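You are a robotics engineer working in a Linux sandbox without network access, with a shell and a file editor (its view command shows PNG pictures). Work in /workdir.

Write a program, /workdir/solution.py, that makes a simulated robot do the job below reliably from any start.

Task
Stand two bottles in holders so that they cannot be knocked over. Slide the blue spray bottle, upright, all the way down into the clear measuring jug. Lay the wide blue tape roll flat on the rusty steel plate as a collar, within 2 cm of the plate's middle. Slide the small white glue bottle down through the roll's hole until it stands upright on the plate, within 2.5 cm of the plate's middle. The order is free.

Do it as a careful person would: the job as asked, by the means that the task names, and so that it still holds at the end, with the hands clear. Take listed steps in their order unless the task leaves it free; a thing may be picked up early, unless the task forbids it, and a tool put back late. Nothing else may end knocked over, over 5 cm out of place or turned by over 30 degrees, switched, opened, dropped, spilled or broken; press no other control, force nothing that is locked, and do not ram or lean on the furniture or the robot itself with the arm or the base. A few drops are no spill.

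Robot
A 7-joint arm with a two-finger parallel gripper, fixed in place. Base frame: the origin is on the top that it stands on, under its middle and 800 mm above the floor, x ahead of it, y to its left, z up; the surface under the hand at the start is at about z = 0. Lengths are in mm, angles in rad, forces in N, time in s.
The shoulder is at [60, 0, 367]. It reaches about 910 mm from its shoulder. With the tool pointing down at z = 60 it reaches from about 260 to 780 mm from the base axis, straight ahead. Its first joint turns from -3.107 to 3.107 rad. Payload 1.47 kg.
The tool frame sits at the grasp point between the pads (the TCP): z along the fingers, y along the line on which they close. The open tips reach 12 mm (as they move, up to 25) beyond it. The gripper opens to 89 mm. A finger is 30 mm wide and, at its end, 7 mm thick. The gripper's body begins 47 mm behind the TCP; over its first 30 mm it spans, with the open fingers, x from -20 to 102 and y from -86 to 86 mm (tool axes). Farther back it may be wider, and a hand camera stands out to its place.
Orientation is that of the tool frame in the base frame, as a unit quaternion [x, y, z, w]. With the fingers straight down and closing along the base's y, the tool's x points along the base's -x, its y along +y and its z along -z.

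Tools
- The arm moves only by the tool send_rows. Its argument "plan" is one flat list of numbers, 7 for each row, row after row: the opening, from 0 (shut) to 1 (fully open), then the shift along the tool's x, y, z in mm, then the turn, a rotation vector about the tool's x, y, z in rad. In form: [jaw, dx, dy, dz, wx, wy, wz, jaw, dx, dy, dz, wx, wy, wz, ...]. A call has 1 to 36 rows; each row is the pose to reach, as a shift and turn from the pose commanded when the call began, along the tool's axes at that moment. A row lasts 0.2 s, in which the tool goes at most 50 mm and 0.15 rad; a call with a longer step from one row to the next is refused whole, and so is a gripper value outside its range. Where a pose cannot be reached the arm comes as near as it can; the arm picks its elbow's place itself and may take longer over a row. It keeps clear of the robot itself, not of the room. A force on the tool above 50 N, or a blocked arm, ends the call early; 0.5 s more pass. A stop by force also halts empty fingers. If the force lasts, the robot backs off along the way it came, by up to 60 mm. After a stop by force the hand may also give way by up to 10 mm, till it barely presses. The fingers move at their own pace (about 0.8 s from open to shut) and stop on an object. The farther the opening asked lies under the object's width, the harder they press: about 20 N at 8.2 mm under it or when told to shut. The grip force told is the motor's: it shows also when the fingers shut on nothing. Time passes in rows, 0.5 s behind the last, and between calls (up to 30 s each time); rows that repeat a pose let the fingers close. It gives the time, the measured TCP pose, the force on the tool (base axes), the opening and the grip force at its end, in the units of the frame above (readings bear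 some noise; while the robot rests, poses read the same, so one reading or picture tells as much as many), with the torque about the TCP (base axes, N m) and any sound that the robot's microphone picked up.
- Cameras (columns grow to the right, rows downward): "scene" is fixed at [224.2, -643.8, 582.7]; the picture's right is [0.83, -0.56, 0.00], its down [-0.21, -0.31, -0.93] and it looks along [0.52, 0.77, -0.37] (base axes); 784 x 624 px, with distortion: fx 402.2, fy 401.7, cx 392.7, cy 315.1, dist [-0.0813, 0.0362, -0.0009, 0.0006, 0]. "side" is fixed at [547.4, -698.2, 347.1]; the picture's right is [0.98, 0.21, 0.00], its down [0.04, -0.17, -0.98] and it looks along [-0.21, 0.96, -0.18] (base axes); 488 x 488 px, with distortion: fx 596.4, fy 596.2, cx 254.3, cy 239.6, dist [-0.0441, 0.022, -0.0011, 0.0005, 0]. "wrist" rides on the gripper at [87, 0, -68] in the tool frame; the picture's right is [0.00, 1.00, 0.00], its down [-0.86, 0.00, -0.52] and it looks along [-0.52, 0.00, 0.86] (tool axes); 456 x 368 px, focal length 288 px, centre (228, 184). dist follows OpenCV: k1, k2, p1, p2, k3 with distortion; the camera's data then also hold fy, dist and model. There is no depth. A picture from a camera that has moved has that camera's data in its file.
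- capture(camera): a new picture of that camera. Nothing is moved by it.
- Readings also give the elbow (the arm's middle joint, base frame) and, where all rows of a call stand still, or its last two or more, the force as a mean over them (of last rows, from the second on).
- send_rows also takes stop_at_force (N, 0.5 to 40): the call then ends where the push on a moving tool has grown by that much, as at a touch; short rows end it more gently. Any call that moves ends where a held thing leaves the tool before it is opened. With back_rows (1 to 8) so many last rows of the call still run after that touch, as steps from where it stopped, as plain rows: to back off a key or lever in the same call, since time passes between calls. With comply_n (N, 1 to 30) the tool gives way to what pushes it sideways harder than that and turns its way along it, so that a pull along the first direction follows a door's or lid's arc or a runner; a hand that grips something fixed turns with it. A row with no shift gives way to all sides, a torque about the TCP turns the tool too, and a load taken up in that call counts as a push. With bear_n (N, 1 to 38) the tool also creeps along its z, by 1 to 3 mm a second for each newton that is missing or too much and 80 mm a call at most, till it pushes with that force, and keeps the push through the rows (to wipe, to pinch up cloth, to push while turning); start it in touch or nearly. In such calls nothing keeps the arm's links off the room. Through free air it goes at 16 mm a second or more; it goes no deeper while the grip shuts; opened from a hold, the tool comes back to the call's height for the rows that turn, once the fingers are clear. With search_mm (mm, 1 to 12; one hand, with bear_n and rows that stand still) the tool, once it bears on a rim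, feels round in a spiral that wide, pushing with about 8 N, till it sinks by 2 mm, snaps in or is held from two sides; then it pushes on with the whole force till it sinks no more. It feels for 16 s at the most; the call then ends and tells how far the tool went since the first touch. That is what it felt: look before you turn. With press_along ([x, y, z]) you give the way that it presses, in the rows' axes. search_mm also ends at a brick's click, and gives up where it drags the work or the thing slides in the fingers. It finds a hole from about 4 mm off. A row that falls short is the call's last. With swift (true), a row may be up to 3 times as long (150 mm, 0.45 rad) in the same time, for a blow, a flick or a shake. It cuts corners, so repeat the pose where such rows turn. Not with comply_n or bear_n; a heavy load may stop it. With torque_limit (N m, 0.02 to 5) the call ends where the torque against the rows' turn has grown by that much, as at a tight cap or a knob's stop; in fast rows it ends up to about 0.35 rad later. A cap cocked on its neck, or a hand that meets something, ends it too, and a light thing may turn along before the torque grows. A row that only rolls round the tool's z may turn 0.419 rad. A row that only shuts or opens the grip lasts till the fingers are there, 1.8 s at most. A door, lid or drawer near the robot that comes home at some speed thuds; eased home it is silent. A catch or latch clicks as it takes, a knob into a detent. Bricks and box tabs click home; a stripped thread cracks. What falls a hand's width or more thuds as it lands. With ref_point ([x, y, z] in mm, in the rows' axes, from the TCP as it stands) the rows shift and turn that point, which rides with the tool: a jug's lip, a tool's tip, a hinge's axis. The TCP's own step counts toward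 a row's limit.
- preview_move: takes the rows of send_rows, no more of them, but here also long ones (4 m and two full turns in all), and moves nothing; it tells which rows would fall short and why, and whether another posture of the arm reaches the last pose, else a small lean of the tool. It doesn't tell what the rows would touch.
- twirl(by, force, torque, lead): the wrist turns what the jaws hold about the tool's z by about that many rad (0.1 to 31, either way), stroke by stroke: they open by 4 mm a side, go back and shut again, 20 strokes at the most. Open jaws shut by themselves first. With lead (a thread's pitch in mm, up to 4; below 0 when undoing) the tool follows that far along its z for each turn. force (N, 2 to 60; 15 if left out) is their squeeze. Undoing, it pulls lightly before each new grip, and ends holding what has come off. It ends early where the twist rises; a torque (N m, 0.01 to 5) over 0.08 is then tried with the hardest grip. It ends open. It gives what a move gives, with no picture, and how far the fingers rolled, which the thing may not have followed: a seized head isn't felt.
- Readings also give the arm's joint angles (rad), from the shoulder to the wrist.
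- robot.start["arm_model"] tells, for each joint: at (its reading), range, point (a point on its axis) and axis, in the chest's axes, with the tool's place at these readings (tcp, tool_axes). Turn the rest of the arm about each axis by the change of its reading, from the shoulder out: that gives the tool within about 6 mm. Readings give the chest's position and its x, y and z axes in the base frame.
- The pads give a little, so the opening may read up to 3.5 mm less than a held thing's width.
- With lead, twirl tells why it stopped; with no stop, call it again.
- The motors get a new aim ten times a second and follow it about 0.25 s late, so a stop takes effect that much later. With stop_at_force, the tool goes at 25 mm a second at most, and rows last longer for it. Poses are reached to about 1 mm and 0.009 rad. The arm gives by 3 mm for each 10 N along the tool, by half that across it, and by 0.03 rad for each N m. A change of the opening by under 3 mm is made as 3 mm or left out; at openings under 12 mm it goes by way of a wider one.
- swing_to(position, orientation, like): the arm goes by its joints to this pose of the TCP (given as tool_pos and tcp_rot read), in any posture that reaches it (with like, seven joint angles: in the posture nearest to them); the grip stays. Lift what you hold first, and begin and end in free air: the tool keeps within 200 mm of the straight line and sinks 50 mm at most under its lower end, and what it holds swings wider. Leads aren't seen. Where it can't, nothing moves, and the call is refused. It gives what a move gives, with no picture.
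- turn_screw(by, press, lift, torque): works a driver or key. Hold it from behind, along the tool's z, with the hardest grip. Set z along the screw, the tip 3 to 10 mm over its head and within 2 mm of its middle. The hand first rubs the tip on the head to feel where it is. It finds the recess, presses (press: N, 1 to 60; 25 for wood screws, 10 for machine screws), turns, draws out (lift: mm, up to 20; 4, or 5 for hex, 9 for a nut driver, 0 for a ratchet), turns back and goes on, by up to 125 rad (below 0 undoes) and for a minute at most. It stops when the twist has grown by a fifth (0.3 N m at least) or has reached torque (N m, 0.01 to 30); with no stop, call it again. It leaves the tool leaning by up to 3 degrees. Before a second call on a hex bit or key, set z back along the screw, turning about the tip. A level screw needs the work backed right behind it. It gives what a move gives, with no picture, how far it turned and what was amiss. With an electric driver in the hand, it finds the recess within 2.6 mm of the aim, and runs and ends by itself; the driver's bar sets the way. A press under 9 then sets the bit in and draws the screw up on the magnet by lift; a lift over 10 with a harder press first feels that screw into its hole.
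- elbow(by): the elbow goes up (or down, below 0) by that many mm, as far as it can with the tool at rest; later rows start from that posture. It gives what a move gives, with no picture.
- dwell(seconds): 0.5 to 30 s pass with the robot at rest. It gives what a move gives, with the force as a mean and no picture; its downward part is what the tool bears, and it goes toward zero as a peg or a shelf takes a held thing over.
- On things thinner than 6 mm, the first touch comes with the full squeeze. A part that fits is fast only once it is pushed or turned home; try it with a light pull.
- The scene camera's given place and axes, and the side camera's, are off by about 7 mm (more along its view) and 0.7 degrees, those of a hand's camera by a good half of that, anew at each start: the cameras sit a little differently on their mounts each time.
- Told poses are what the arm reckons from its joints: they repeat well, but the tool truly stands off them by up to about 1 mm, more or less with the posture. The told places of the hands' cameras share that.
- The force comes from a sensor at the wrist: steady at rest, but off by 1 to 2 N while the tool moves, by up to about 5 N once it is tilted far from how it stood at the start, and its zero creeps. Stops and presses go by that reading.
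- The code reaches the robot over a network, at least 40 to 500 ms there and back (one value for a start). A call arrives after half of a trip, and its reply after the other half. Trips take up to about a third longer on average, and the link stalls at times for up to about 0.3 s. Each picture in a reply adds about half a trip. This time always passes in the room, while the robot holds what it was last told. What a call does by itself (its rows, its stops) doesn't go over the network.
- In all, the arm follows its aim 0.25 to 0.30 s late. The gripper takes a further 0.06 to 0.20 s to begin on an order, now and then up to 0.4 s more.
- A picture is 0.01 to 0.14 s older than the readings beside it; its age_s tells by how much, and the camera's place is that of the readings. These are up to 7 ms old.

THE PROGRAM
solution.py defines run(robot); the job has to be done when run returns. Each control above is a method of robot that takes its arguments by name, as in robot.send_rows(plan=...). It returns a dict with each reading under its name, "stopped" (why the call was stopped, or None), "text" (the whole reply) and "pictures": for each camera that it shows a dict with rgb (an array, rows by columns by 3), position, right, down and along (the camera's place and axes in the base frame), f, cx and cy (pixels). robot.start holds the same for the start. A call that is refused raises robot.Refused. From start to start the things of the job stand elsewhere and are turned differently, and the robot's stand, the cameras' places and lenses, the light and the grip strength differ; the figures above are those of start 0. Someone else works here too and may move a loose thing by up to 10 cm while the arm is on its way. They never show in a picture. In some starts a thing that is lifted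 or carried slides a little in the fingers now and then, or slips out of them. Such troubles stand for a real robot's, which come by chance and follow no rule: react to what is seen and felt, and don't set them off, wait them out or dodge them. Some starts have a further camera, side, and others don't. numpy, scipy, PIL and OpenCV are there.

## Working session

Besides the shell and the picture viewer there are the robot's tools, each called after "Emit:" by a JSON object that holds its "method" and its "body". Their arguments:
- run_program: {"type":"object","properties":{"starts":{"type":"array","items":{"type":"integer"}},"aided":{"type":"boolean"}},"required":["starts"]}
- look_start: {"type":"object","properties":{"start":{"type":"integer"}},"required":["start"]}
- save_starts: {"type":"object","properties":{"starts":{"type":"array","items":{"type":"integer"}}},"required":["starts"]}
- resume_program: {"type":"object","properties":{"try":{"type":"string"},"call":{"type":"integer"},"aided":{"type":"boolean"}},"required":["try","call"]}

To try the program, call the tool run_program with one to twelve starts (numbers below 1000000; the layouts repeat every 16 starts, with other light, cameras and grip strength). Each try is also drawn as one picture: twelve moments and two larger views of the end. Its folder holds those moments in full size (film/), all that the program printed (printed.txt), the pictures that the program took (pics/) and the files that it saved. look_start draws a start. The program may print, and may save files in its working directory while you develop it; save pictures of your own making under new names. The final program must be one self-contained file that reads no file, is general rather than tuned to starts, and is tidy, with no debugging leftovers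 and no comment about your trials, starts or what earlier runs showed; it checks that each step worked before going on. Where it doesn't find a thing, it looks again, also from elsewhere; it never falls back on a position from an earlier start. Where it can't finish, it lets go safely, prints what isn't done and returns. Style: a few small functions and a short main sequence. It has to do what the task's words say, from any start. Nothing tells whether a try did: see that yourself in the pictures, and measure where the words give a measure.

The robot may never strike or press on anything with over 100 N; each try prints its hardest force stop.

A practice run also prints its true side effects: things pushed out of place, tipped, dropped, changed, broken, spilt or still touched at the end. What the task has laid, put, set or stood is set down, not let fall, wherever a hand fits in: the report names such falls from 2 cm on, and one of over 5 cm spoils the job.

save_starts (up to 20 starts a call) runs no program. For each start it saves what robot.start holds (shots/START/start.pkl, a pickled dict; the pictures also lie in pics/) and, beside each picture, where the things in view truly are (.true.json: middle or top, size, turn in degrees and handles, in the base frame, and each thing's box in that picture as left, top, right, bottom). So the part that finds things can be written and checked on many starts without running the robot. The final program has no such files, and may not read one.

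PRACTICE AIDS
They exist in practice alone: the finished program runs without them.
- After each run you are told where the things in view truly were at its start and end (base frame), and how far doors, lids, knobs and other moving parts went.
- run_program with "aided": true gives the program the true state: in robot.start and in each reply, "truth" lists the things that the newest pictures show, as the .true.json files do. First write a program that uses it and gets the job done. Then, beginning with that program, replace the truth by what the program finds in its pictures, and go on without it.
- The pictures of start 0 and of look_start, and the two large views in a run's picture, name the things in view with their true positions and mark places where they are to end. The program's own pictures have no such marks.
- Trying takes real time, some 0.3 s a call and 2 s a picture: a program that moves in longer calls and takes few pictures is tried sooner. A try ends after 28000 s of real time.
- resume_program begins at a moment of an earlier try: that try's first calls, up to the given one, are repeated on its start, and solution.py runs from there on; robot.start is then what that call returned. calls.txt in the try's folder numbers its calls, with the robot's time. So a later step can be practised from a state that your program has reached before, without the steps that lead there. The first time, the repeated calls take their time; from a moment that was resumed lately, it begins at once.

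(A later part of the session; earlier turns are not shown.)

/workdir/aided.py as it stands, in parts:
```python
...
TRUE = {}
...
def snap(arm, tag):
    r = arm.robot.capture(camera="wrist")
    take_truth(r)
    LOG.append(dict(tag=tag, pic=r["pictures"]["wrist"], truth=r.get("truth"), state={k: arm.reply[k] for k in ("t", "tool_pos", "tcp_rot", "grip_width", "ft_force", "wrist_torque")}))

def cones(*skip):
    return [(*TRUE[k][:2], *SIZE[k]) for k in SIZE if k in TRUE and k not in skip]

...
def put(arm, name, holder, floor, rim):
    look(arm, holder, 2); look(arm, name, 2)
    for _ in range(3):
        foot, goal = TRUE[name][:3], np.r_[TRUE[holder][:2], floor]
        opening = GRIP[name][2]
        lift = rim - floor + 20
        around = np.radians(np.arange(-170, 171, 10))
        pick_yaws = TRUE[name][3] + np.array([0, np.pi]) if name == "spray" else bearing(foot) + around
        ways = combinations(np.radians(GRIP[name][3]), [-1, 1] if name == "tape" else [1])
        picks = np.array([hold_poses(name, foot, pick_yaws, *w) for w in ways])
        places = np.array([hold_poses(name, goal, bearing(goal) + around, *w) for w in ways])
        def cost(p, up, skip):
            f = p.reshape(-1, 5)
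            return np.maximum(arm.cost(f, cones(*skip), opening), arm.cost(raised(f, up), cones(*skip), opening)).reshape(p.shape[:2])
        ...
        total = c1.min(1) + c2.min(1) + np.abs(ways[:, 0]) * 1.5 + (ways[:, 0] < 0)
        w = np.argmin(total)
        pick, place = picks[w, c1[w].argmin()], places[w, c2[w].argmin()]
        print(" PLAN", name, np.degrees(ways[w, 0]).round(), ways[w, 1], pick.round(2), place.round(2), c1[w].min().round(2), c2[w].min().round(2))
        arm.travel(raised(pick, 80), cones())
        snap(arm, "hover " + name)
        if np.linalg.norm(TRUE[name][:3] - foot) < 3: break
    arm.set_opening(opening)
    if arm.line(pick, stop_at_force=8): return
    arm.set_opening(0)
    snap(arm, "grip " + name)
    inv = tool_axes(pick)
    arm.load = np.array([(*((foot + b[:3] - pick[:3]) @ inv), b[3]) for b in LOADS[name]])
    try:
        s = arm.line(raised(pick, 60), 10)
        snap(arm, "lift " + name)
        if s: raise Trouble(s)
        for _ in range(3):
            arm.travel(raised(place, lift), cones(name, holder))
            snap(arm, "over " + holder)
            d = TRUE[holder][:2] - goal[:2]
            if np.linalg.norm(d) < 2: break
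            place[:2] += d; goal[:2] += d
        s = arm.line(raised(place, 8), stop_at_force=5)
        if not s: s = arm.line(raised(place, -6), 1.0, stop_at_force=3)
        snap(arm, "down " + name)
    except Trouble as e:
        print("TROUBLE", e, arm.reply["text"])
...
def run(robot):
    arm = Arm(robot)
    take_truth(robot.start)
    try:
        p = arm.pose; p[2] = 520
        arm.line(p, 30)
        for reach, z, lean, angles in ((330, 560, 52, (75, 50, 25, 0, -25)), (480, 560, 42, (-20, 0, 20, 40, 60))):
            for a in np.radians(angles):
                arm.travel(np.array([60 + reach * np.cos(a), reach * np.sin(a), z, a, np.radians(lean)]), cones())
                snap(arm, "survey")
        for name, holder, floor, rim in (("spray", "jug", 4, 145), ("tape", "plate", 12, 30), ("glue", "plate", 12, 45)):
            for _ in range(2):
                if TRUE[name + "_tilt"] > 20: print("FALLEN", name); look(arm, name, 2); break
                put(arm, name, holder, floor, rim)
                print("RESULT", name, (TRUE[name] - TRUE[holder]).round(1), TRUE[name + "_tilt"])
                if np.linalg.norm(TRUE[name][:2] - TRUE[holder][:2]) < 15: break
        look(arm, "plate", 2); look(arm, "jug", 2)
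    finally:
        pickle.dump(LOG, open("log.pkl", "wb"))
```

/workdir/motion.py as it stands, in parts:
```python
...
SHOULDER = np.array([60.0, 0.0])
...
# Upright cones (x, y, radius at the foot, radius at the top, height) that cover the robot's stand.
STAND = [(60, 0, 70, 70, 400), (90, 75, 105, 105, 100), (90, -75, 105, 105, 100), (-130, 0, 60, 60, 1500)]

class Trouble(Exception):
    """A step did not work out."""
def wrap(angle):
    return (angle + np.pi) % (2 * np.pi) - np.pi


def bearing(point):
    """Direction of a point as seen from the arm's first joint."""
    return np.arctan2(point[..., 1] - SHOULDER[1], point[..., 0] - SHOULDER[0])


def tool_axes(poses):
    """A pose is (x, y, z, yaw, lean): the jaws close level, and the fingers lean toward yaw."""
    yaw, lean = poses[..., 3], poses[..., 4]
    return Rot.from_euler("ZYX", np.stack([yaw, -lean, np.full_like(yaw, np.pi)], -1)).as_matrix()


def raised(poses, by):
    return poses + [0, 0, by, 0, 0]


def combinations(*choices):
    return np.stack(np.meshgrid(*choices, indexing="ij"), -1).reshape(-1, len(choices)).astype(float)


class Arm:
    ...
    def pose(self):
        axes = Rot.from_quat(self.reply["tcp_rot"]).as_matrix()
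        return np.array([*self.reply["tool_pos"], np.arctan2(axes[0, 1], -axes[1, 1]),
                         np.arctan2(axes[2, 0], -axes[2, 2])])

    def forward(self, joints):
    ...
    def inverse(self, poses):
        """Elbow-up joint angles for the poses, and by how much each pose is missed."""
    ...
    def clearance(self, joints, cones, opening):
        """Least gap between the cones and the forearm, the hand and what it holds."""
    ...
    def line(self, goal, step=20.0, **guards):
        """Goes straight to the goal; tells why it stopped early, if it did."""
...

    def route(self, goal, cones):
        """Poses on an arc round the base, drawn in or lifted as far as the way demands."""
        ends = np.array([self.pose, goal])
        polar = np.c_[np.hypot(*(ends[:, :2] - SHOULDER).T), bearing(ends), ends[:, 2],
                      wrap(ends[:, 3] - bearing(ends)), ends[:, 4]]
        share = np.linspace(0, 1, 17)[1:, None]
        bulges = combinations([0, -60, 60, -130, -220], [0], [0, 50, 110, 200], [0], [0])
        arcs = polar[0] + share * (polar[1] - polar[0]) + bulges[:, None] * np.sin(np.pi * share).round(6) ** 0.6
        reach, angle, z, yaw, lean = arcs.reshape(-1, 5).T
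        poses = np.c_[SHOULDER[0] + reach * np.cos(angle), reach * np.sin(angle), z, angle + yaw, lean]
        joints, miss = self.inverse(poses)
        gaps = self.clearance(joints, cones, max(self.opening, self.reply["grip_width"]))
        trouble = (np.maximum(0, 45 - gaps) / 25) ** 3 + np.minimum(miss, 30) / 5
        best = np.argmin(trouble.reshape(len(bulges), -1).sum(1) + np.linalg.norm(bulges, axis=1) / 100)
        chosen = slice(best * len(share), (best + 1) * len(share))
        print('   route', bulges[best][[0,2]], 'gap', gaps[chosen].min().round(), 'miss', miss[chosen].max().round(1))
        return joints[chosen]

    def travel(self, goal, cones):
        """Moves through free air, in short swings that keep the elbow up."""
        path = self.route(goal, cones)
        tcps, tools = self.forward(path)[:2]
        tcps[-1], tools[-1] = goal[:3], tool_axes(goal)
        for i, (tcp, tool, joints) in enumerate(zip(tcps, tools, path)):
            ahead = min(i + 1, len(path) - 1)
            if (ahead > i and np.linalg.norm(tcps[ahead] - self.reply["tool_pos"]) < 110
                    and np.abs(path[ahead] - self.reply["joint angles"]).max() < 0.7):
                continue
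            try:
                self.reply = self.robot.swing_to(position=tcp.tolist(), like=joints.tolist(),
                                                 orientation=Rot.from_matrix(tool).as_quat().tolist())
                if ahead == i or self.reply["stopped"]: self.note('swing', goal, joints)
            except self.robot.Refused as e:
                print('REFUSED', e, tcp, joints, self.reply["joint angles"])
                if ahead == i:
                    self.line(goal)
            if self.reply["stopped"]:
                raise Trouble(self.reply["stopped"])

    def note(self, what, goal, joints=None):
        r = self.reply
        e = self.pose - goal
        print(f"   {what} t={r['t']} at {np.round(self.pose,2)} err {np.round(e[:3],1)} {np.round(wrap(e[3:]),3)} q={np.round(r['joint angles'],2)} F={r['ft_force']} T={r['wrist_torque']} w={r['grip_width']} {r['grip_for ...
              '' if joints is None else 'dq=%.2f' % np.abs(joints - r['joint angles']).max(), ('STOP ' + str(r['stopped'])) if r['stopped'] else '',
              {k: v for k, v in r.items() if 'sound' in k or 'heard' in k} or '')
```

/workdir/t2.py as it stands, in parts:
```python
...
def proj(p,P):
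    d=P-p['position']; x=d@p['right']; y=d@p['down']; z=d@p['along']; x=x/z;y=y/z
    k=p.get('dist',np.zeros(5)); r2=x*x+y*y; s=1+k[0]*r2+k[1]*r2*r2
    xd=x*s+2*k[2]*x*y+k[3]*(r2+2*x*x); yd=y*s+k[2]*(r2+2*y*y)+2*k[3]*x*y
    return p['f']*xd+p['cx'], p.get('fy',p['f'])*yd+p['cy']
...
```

```bash
cd /workdir; cat runs/005*/printed.txt | cut -c1-200 | grep -v "route \[0. 0.\]" | sed -n 70,100p; cat > showlog.py <<'E'
import sys, pickle, cv2, numpy as np, re, glob
L=pickle.load(open(glob.glob(f'runs/{sys.argv[1]}*/log.pkl')[0],'rb')); pat=sys.argv[2]; cols=int(sys.argv[3]) if len(sys.argv)>3 else 4
ims=[]
for i,e in enumerate(L):
    if re.search(pat,e['tag']):
        im=e['pic']['rgb'][...,::-1].copy(); cv2.putText(im,f"{i} {e['tag']}",(4,14),0,0.5,(0,255,255),1); ims.append(im)
while len(ims)%cols: ims.append(0*ims[0])
cv2.imwrite('v/a.png',np.vstack([np.hstack(ims[i:i+cols]) for i in range(0,len(ims),cols)]))
E
python3 showlog.py 005 "hover|grip|lift|over|down"
```

```text
   rows t=172.2 at [505.6 513.7  55.2  -0.9  -0. ] err [0.1 0.6 8.2] [-0.003 -0.002] q=[ 0.87  1.11 -0.03  1.13  0.03  0.9   1.74] F=[-0.4, -0.3, 0.8] T=[0.06, -0.05, 0.01] w=18.9 19.9  STOP stopped i
TRUTH tape [542.  540.   33.   -2.7] -> [542.  541.   12.   -2.7] tilt 0
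   jaw t=174.3 at [505.7 513.7  55.2  -0.9  -0. ] err [0. 0. 0.] [0. 0.] q=[ 0.87  1.11 -0.03  1.13  0.03  0.9   1.74] F=[0.0, 0.1, 0.4] T=[-0.01, -0.01, 0.0] w=46.4 0.1   
   rows t=175.8 at [505.2 514.  134.9  -0.9   0. ] err [-0.5  0.3 -0.3] [0.002 0.004] q=[ 0.88  0.97 -0.03  1.14  0.03  1.04  1.74] F=[0.2, -0.2, -0.2] T=[0.03, 0.02, 0.0] w=46.4 0.1   
   jaw t=177.7 at [505.5 514.3 135.4  -0.9   0. ] err [0. 0. 0.] [0. 0.] q=[ 0.88  0.97 -0.03  1.14  0.03  1.04  1.74] F=[0.0, 0.1, 0.3] T=[0.0, -0.01, 0.01] w=88.3 0.1   
RESULT tape [ 0.  -1.  12.   0.2] 0
  look plate [538.11 537.63 266.69   0.84   0.42] 360.0 4.43
   swing t=183.7 at [537.5  537.5  266.2    0.84   0.42] err [-0.6 -0.1 -0.5] [-0.003 -0.004] q=[ 0.83  0.64  0.02  1.48 -0.02  0.61  0.02] F=[-0.7, -0.2, 0.4] T=[0.03, -0.08, -0.02] w=88.3 0.1 dq=0.0
  look plate [584.14 414.98 318.51   1.89   0.84] 440.0 5.07
   swing t=189.1 at [584.   414.5  317.9    1.89   0.84] err [-0.1 -0.5 -0.6] [ 0.    -0.001] q=[ 0.34  0.63  0.13  1.39  0.84  1.17 -1.82] F=[-0.1, -0.4, 1.1] T=[0.0, -0.04, -0.02] w=88.8 0.0 dq=0.01
  look glue [433.56 382.33 281.59   0.8    0.42] 300.0 3.44
   swing t=195.4 at [433.3  382.2  281.1    0.8    0.42] err [-0.3 -0.1 -0.5] [ 0.003 -0.002] q=[ 0.86  0.04 -0.06  2.3   0.    0.39 -0.  ] F=[-0.4, -0.2, 0.5] T=[0.03, -0.03, -0.01] w=88.8 0.1 dq=0.0
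  look glue [483.82 381.57 277.57  -0.25   0.14] 300.0 4.05
   swing t=198.8 at [483.9  382.2  277.4   -0.25   0.14] err [ 0.1  0.6 -0.2] [-0.003 -0.   ] q=[ 0.79  0.33 -0.02  1.79 -0.14  0.96  1.1 ] F=[0.0, 0.6, 0.4] T=[-0.06, 0.01, -0.01] w=88.3 0.1 dq=0.00 
 PLAN glue 10.0 1.0 [443.   392.    88.     0.8    0.17] [542.   542.   100.     0.84   0.17] 0.19 0.0
   swing t=202.5 at [442.9  391.4  167.1    0.79   0.17] err [-0.1 -0.6 -0.9] [-0.003  0.   ] q=[ 0.78  0.38  0.02  2.1  -0.01  0.49  0.01] F=[-0.2, -0.1, 0.4] T=[0.02, -0.01, 0.0] w=88.3 0.0 dq=0.02 
   jaw t=204.6 at [442.8  391.7  168.2    0.8    0.17] err [0. 0. 0.] [0. 0.] q=[ 0.78  0.38  0.02  2.09 -0.01  0.49  0.01] F=[-0.1, -0.1, 0.3] T=[0.02, 0.0, 0.0] w=75.5 0.0   
   rows t=208.5 at [443.4  392.4   88.     0.8    0.17] err [0.4 0.4 0. ] [-0.001  0.   ] q=[ 0.78  0.57  0.02  2.09 -0.02  0.31  0.02] F=[-0.1, 0.0, 0.5] T=[0.0, -0.01, 0.0] w=75.5 0.0   
   jaw t=210.4 at [443.1  392.3   87.7    0.8    0.18] err [0. 0. 0.] [0. 0.] q=[ 0.79  0.57  0.01  2.09 -0.03  0.31  0.02] F=[-0.3, 0.1, 0.3] T=[0.0, -0.03, -0.01] w=36.0 19.6   
   rows t=212.8 at [442.9  392.   147.5    0.8    0.17] err [-0.1  0.  -0.5] [0.001 0.   ] q=[ 0.77  0.43  0.03  2.1  -0.02  0.44  0.01] F=[-0.2, 0.1, -0.9] T=[-0.01, -0.03, -0.01] w=36.0 19.6   
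TRUTH glue [444.  391.    0.    2.7] -> [443.  390.   59.    2.7] tilt 1
   route [ 0. 50.] gap 26.0 miss 0.0
   swing t=216.3 at [542.2  541.8  152.7    0.84   0.17] err [ 0.2 -0.2 -0.3] [-0.002  0.   ] q=[ 0.84  0.98  0.01  1.12 -0.01  0.87  0.01] F=[0.1, -0.1, -1.0] T=[0.02, 0.01, 0.0] w=35.5 19.5 dq=0.01 
TRUTH glue [443.  390.   59.    2.7] -> [543.  541.   65.    2.8] tilt 0
   rows t=219.1 at [541.4  542.   107.9    0.84   0.17] err [-0.6  0.  -0.1] [-0.002 -0.001] q=[ 0.84  1.05  0.01  1.11 -0.02  0.8   0.01] F=[-0.1, 0.0, -0.6] T=[0.0, -0.02, 0.0] w=35.5 19.2   
   rows t=222.2 at [542.2  542.7  100.1    0.84   0.17] err [0.2 0.7 6.1] [-0.002  0.   ] q=[ 0.84  1.07  0.01  1.1  -0.02  0.79  0.01] F=[0.0, 0.1, 0.9] T=[0.01, -0.02, 0.01] w=35.5 19.1  STOP stoppe
TRUTH glue [543.  541.   65.    2.8] -> [543.  542.   12.    2.8] tilt 0
   jaw t=224.4 at [541.7  542.   100.1    0.84   0.17] err [0. 0. 0.] [0. 0.] q=[ 0.84  1.07  0.01  1.11 -0.02  0.78  0.01] F=[-0.3, 0.0, 0.3] T=[0.0, -0.03, 0.0] w=76.0 0.0   
   rows t=226.1 at [542.   542.3  180.5    0.84   0.18] err [0.3 0.3 0.4] [-0.     0.002] q=[ 0.83  0.94  0.02  1.11 -0.02  0.92  0.01] F=[-0.2, 0.0, 0.4] T=[0.0, -0.02, -0.01] w=76.0 0.0   
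   jaw t=227.8 at [542.1  542.2  180.1    0.84   0.17] err [0. 0. 0.] [0. 0.] q=[ 0.83  0.94  0.02  1.1  -0.02  0.92  0.  ] F=[-0.2, 0.0, 0.2] T=[0.01, -0.02, 0.0] w=88.8 0.0   
RESULT glue [ 0.  -1.  12.   5.8] 0
```

View /workdir/v/a.png

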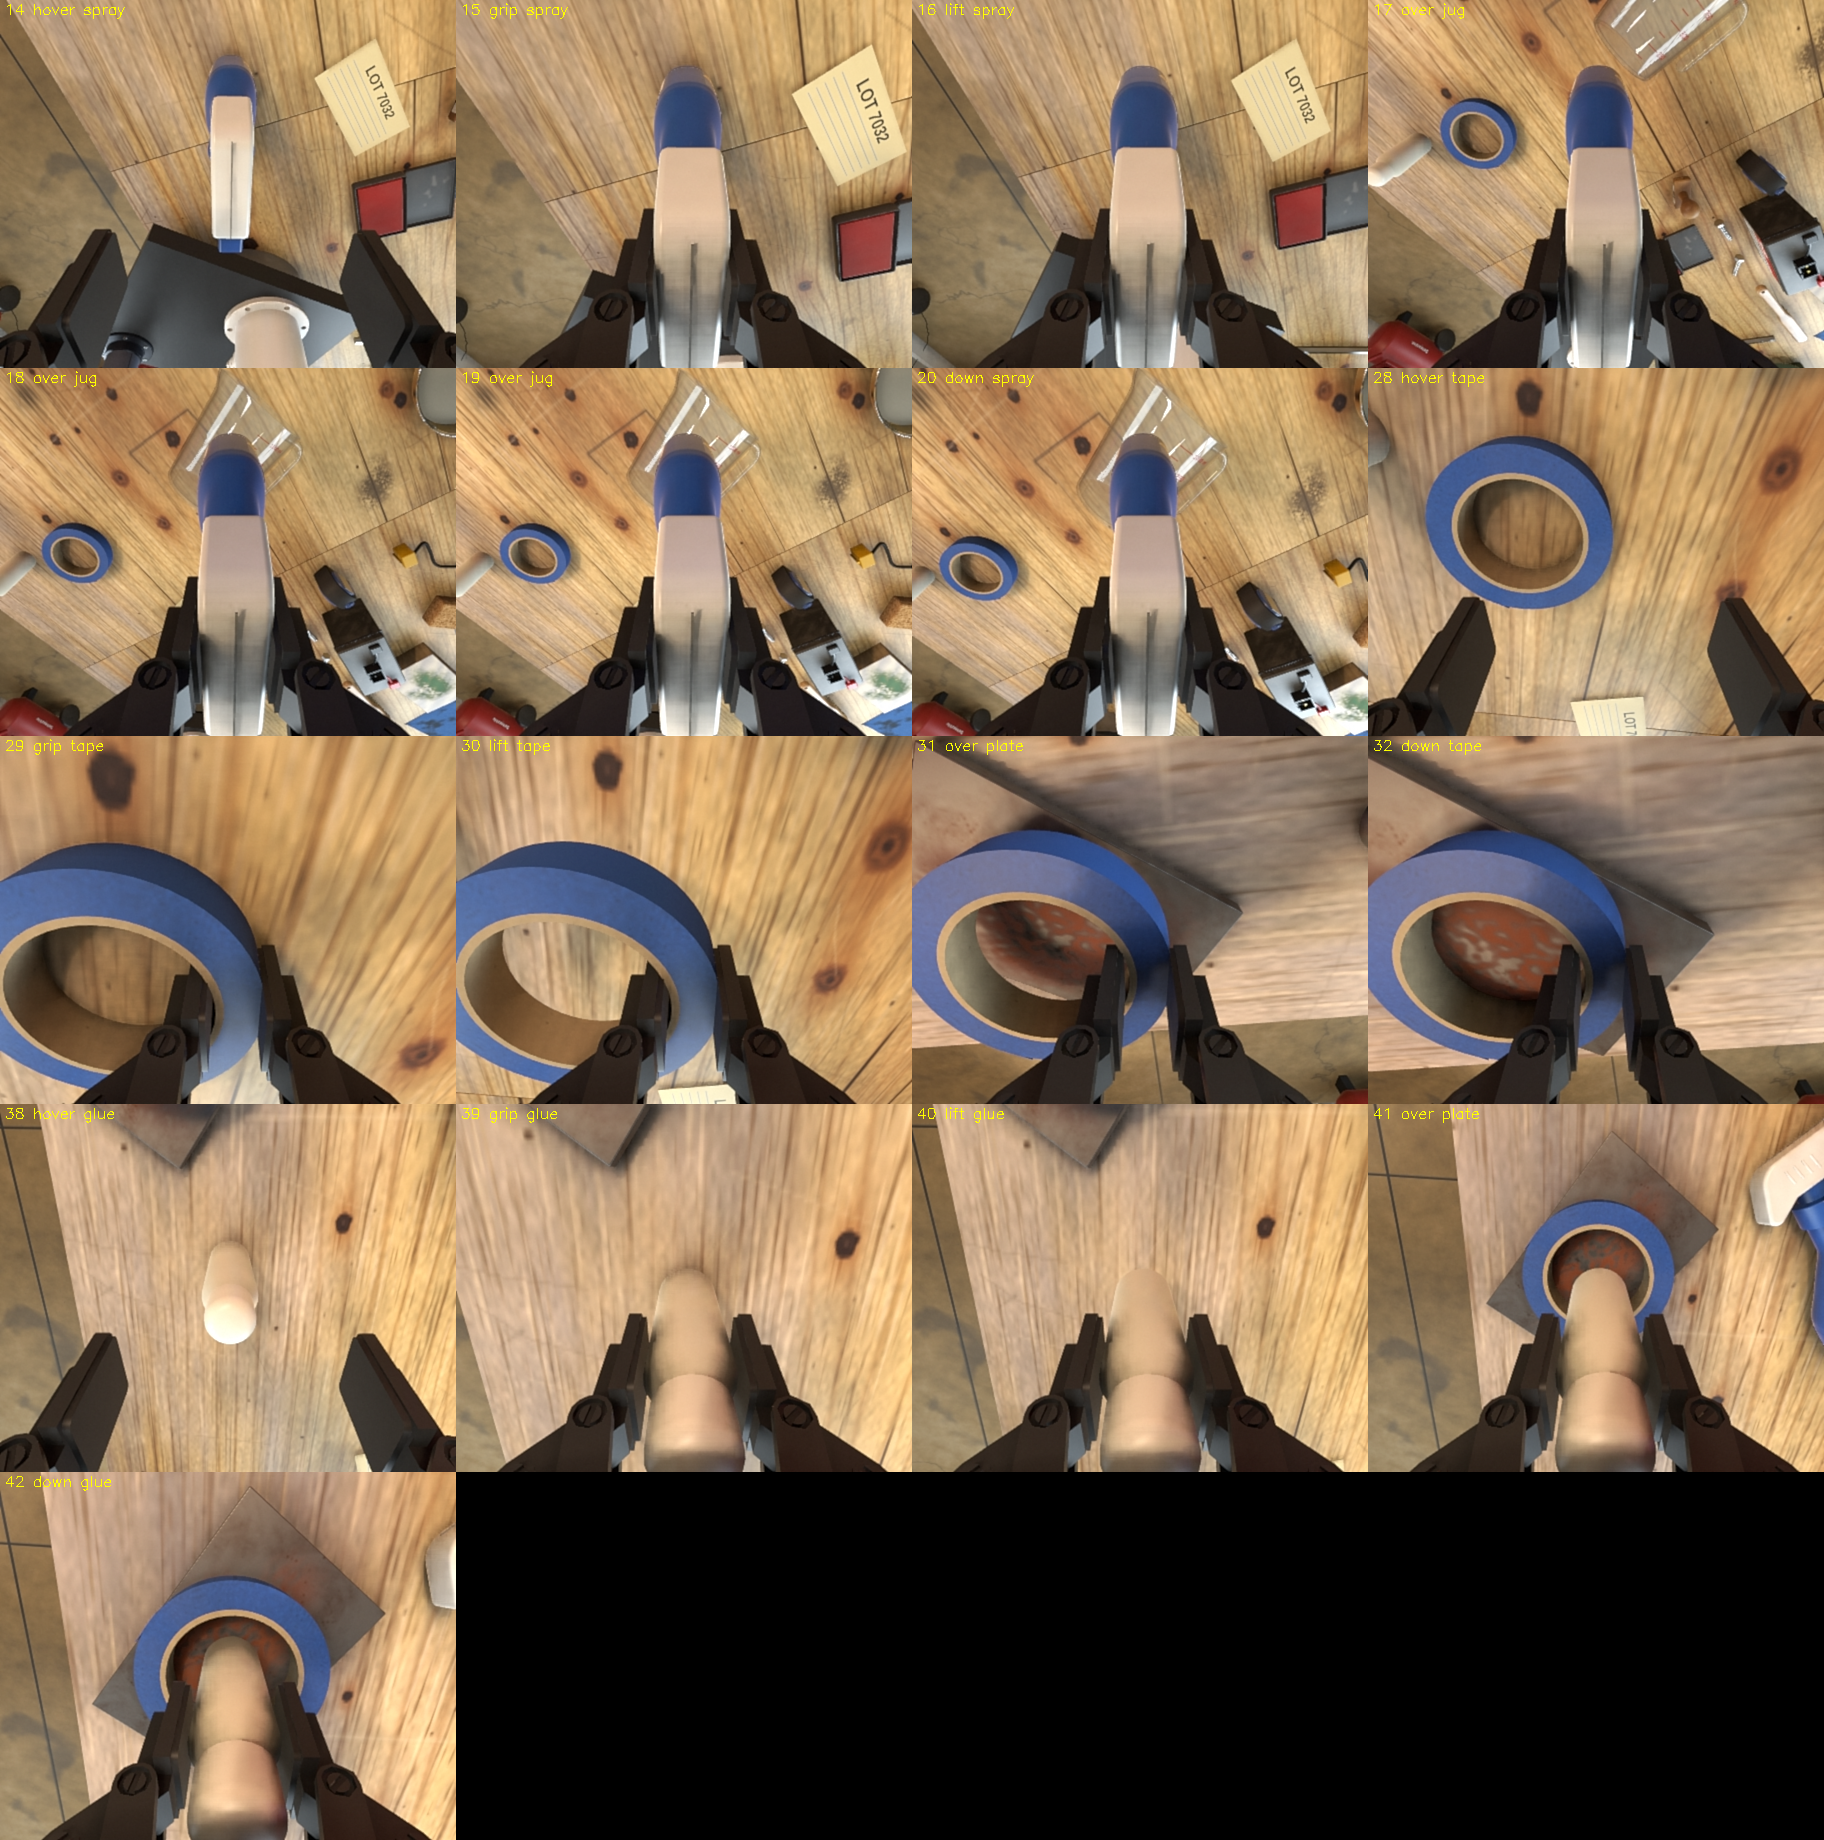

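```bash
cd /workdir; cat > t4.py <<'E'
from t2 import *
def top(p,c,z,W=300,k=1):
    u,v=np.meshgrid(np.arange(-W,W,1/k),np.arange(W,-W,-1/k)); x,y=proj(p,np.stack([c[0]+u,c[1]+v,0*u+z],-1))
    im=cv2.remap(p['rgb'][...,::-1].copy(),x.astype('f4')-.5,y.astype('f4')-.5,cv2.INTER_CUBIC)
    im=(255*(im/255.)**0.6).astype('u1')
    for g in range(-W,W,50):
        col=(0,255,0) if g else (0,0,255)
        cv2.line(im,(int((g+W)*k),0),(int((g+W)*k),2000),col,1);cv2.line(im,(0,int((g+W)*k)),(2000,int((g+W)*k)),col,1)
    return im
cv2.imwrite('v/b.png',np.hstack([top(pickle.load(open(f'shots/{s}/start.pkl','rb'))['pictures']['scene'],(0,0),100) for s in (2,13)]))
E
python3 t4.py
```

```text
(no output)
```

View /workdir/v/b.png

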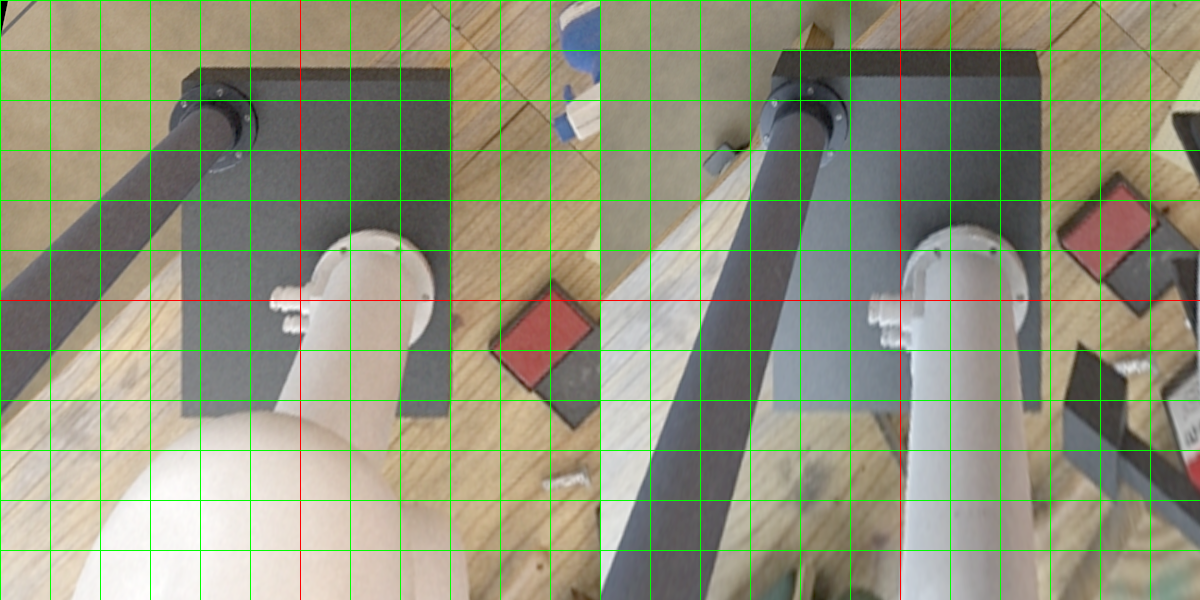

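```bash
cd /workdir; python3 - <<'E'
s=open('motion.py').read()
s=s.replace("""STAND = [(60, 0, 70, 70, 400), (90, 75, 105, 105, 100), (90, -75, 105, 105, 100), (-130, 0, 60, 60, 1500)]""",
"""STAND = ([(60, 0, 70, 70, 400), (-95, 172, 32, 32, 1500), (40, 180, 48, 48, 100)]
         + [(105, y, 45, 45, 100) for y in range(-80, 190, 53)])""")
a=s.index("    def route("); b=s.index("    def note(")
s=s[:a]+'''    def route(self, goal, cones):
        """Joint angles along three legs: up, round the base and down, as high and as far in as the way demands."""
        ends = np.array([self.pose, goal])
        first, last = np.c_[np.hypot(*(ends[:, :2] - SHOULDER).T), bearing(ends), ends[:, 2],
                            wrap(ends[:, 3] - bearing(ends)), ends[:, 4]]
        detours = combinations([0, -60, 60, -130, -220], [-1000, 0, 40, 90, 150, 230])
        arcs = []
        for bulge, rise in detours:
            up, down = (raised(end, max(0, ends[:, 2].max() + rise - end[2])) for end in (first, last))
            across = np.linspace(up, down, 15)
            across[:, 0] += bulge * np.sin(np.linspace(0, np.pi, 15))
            arcs.append(np.vstack([(first + up) / 2, across, (down + last) / 2, last]))
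        reach, angle, z, yaw, lean = np.vstack(arcs).T
        poses = np.c_[SHOULDER[0] + reach * np.cos(angle), reach * np.sin(angle), z, angle + yaw, lean]
        joints, miss = self.inverse(poses)
        gaps = self.clearance(joints, cones, max(self.opening, self.reply["grip_width"])).reshape(len(detours), -1)
        miss, joints = miss.reshape(gaps.shape), joints.reshape(*gaps.shape, 7)
        trouble = (np.maximum(0, 45 - gaps) / 25) ** 3 + np.minimum(miss, 30) / 5
        best = np.argmin(trouble.sum(1) + np.abs(detours[:, 0]) / 100 + np.maximum(detours[:, 1], -20) / 100)
        print('   route', detours[best], 'gap', gaps[best].min().round(), 'miss', miss[best].max().round(1))
        return joints[best]

    def travel(self, goal, cones):
        """Moves through free air, in short swings that keep the elbow up."""
        path = self.route(goal, cones)
        tcps, tools = self.forward(path)[:2]
        tcps[-1], tools[-1] = goal[:3], tool_axes(goal)
        for i, (tcp, tool, joints) in enumerate(zip(tcps, tools, path)):
            if i + 1 < len(path):
                here, ahead = tcp - self.reply["tool_pos"], tcps[i + 1] - self.reply["tool_pos"]
                corner = np.linalg.norm(np.cross(here, ahead)) / (np.linalg.norm(ahead) + 1)
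                if corner < 8 and np.linalg.norm(ahead) < 200 and np.abs(path[i + 1] - self.reply["joint angles"]).max() < 0.8:
                    continue
            try:
                self.reply = self.robot.swing_to(position=tcp.tolist(), like=joints.tolist(),
                                                 orientation=Rot.from_matrix(tool).as_quat().tolist())
                if i + 1 == len(path) or self.reply["stopped"] or len(self.load): self.note('swing', goal, joints)
            except self.robot.Refused as e:
                print('REFUSED', e, tcp, joints, self.reply["joint angles"])
                if i + 1 == len(path):
                    self.line(goal)
            if self.reply["stopped"]:
                raise Trouble(self.reply["stopped"])

'''+s[b:]
open('motion.py','w').write(s)
s=open('aided.py').read()
s=s.replace("arm.travel(raised(place, lift), cones(name, holder))","arm.travel(raised(place, lift), cones(name))")
s=s.replace("((330, 560, 52, (75, 50, 25, 0, -25)), (480, 560, 42, (-20, 0, 20, 40, 60)))","((370, 580, 42, (75, 50, 25, 0, -25)), (570, 520, 38, (-20, 0, 20, 40, 60)))")
s=s.replace("lift = rim - floor + 20","lift = rim - floor + 40")
s=s.replace("""    if arm.line(pick, stop_at_force=8): return""","""    if arm.line(pick, stop_at_force=8):
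        snap(arm, "bump " + name); arm.line(raised(pick, 80)); return""")
s=s.replace("""            snap(arm, "over " + holder)""","""            snap(arm, "over " + holder); print("  HELD", name, (TRUE[name][:3] - arm.pose[:3] - (goal - place[:3])).round(1), TRUE[name + "_tilt"])""")
s=s.replace("""        snap(arm, "lift " + name)""","""        snap(arm, "lift " + name); print("  HELD", name, (TRUE[name][:3] - arm.pose[:3] - (foot - pick[:3])).round(1), TRUE[name + "_tilt"])""")
open('aided.py','w').write(s)
E
cat motion.py aided.py > solution.py
```

```text
(no output)
```

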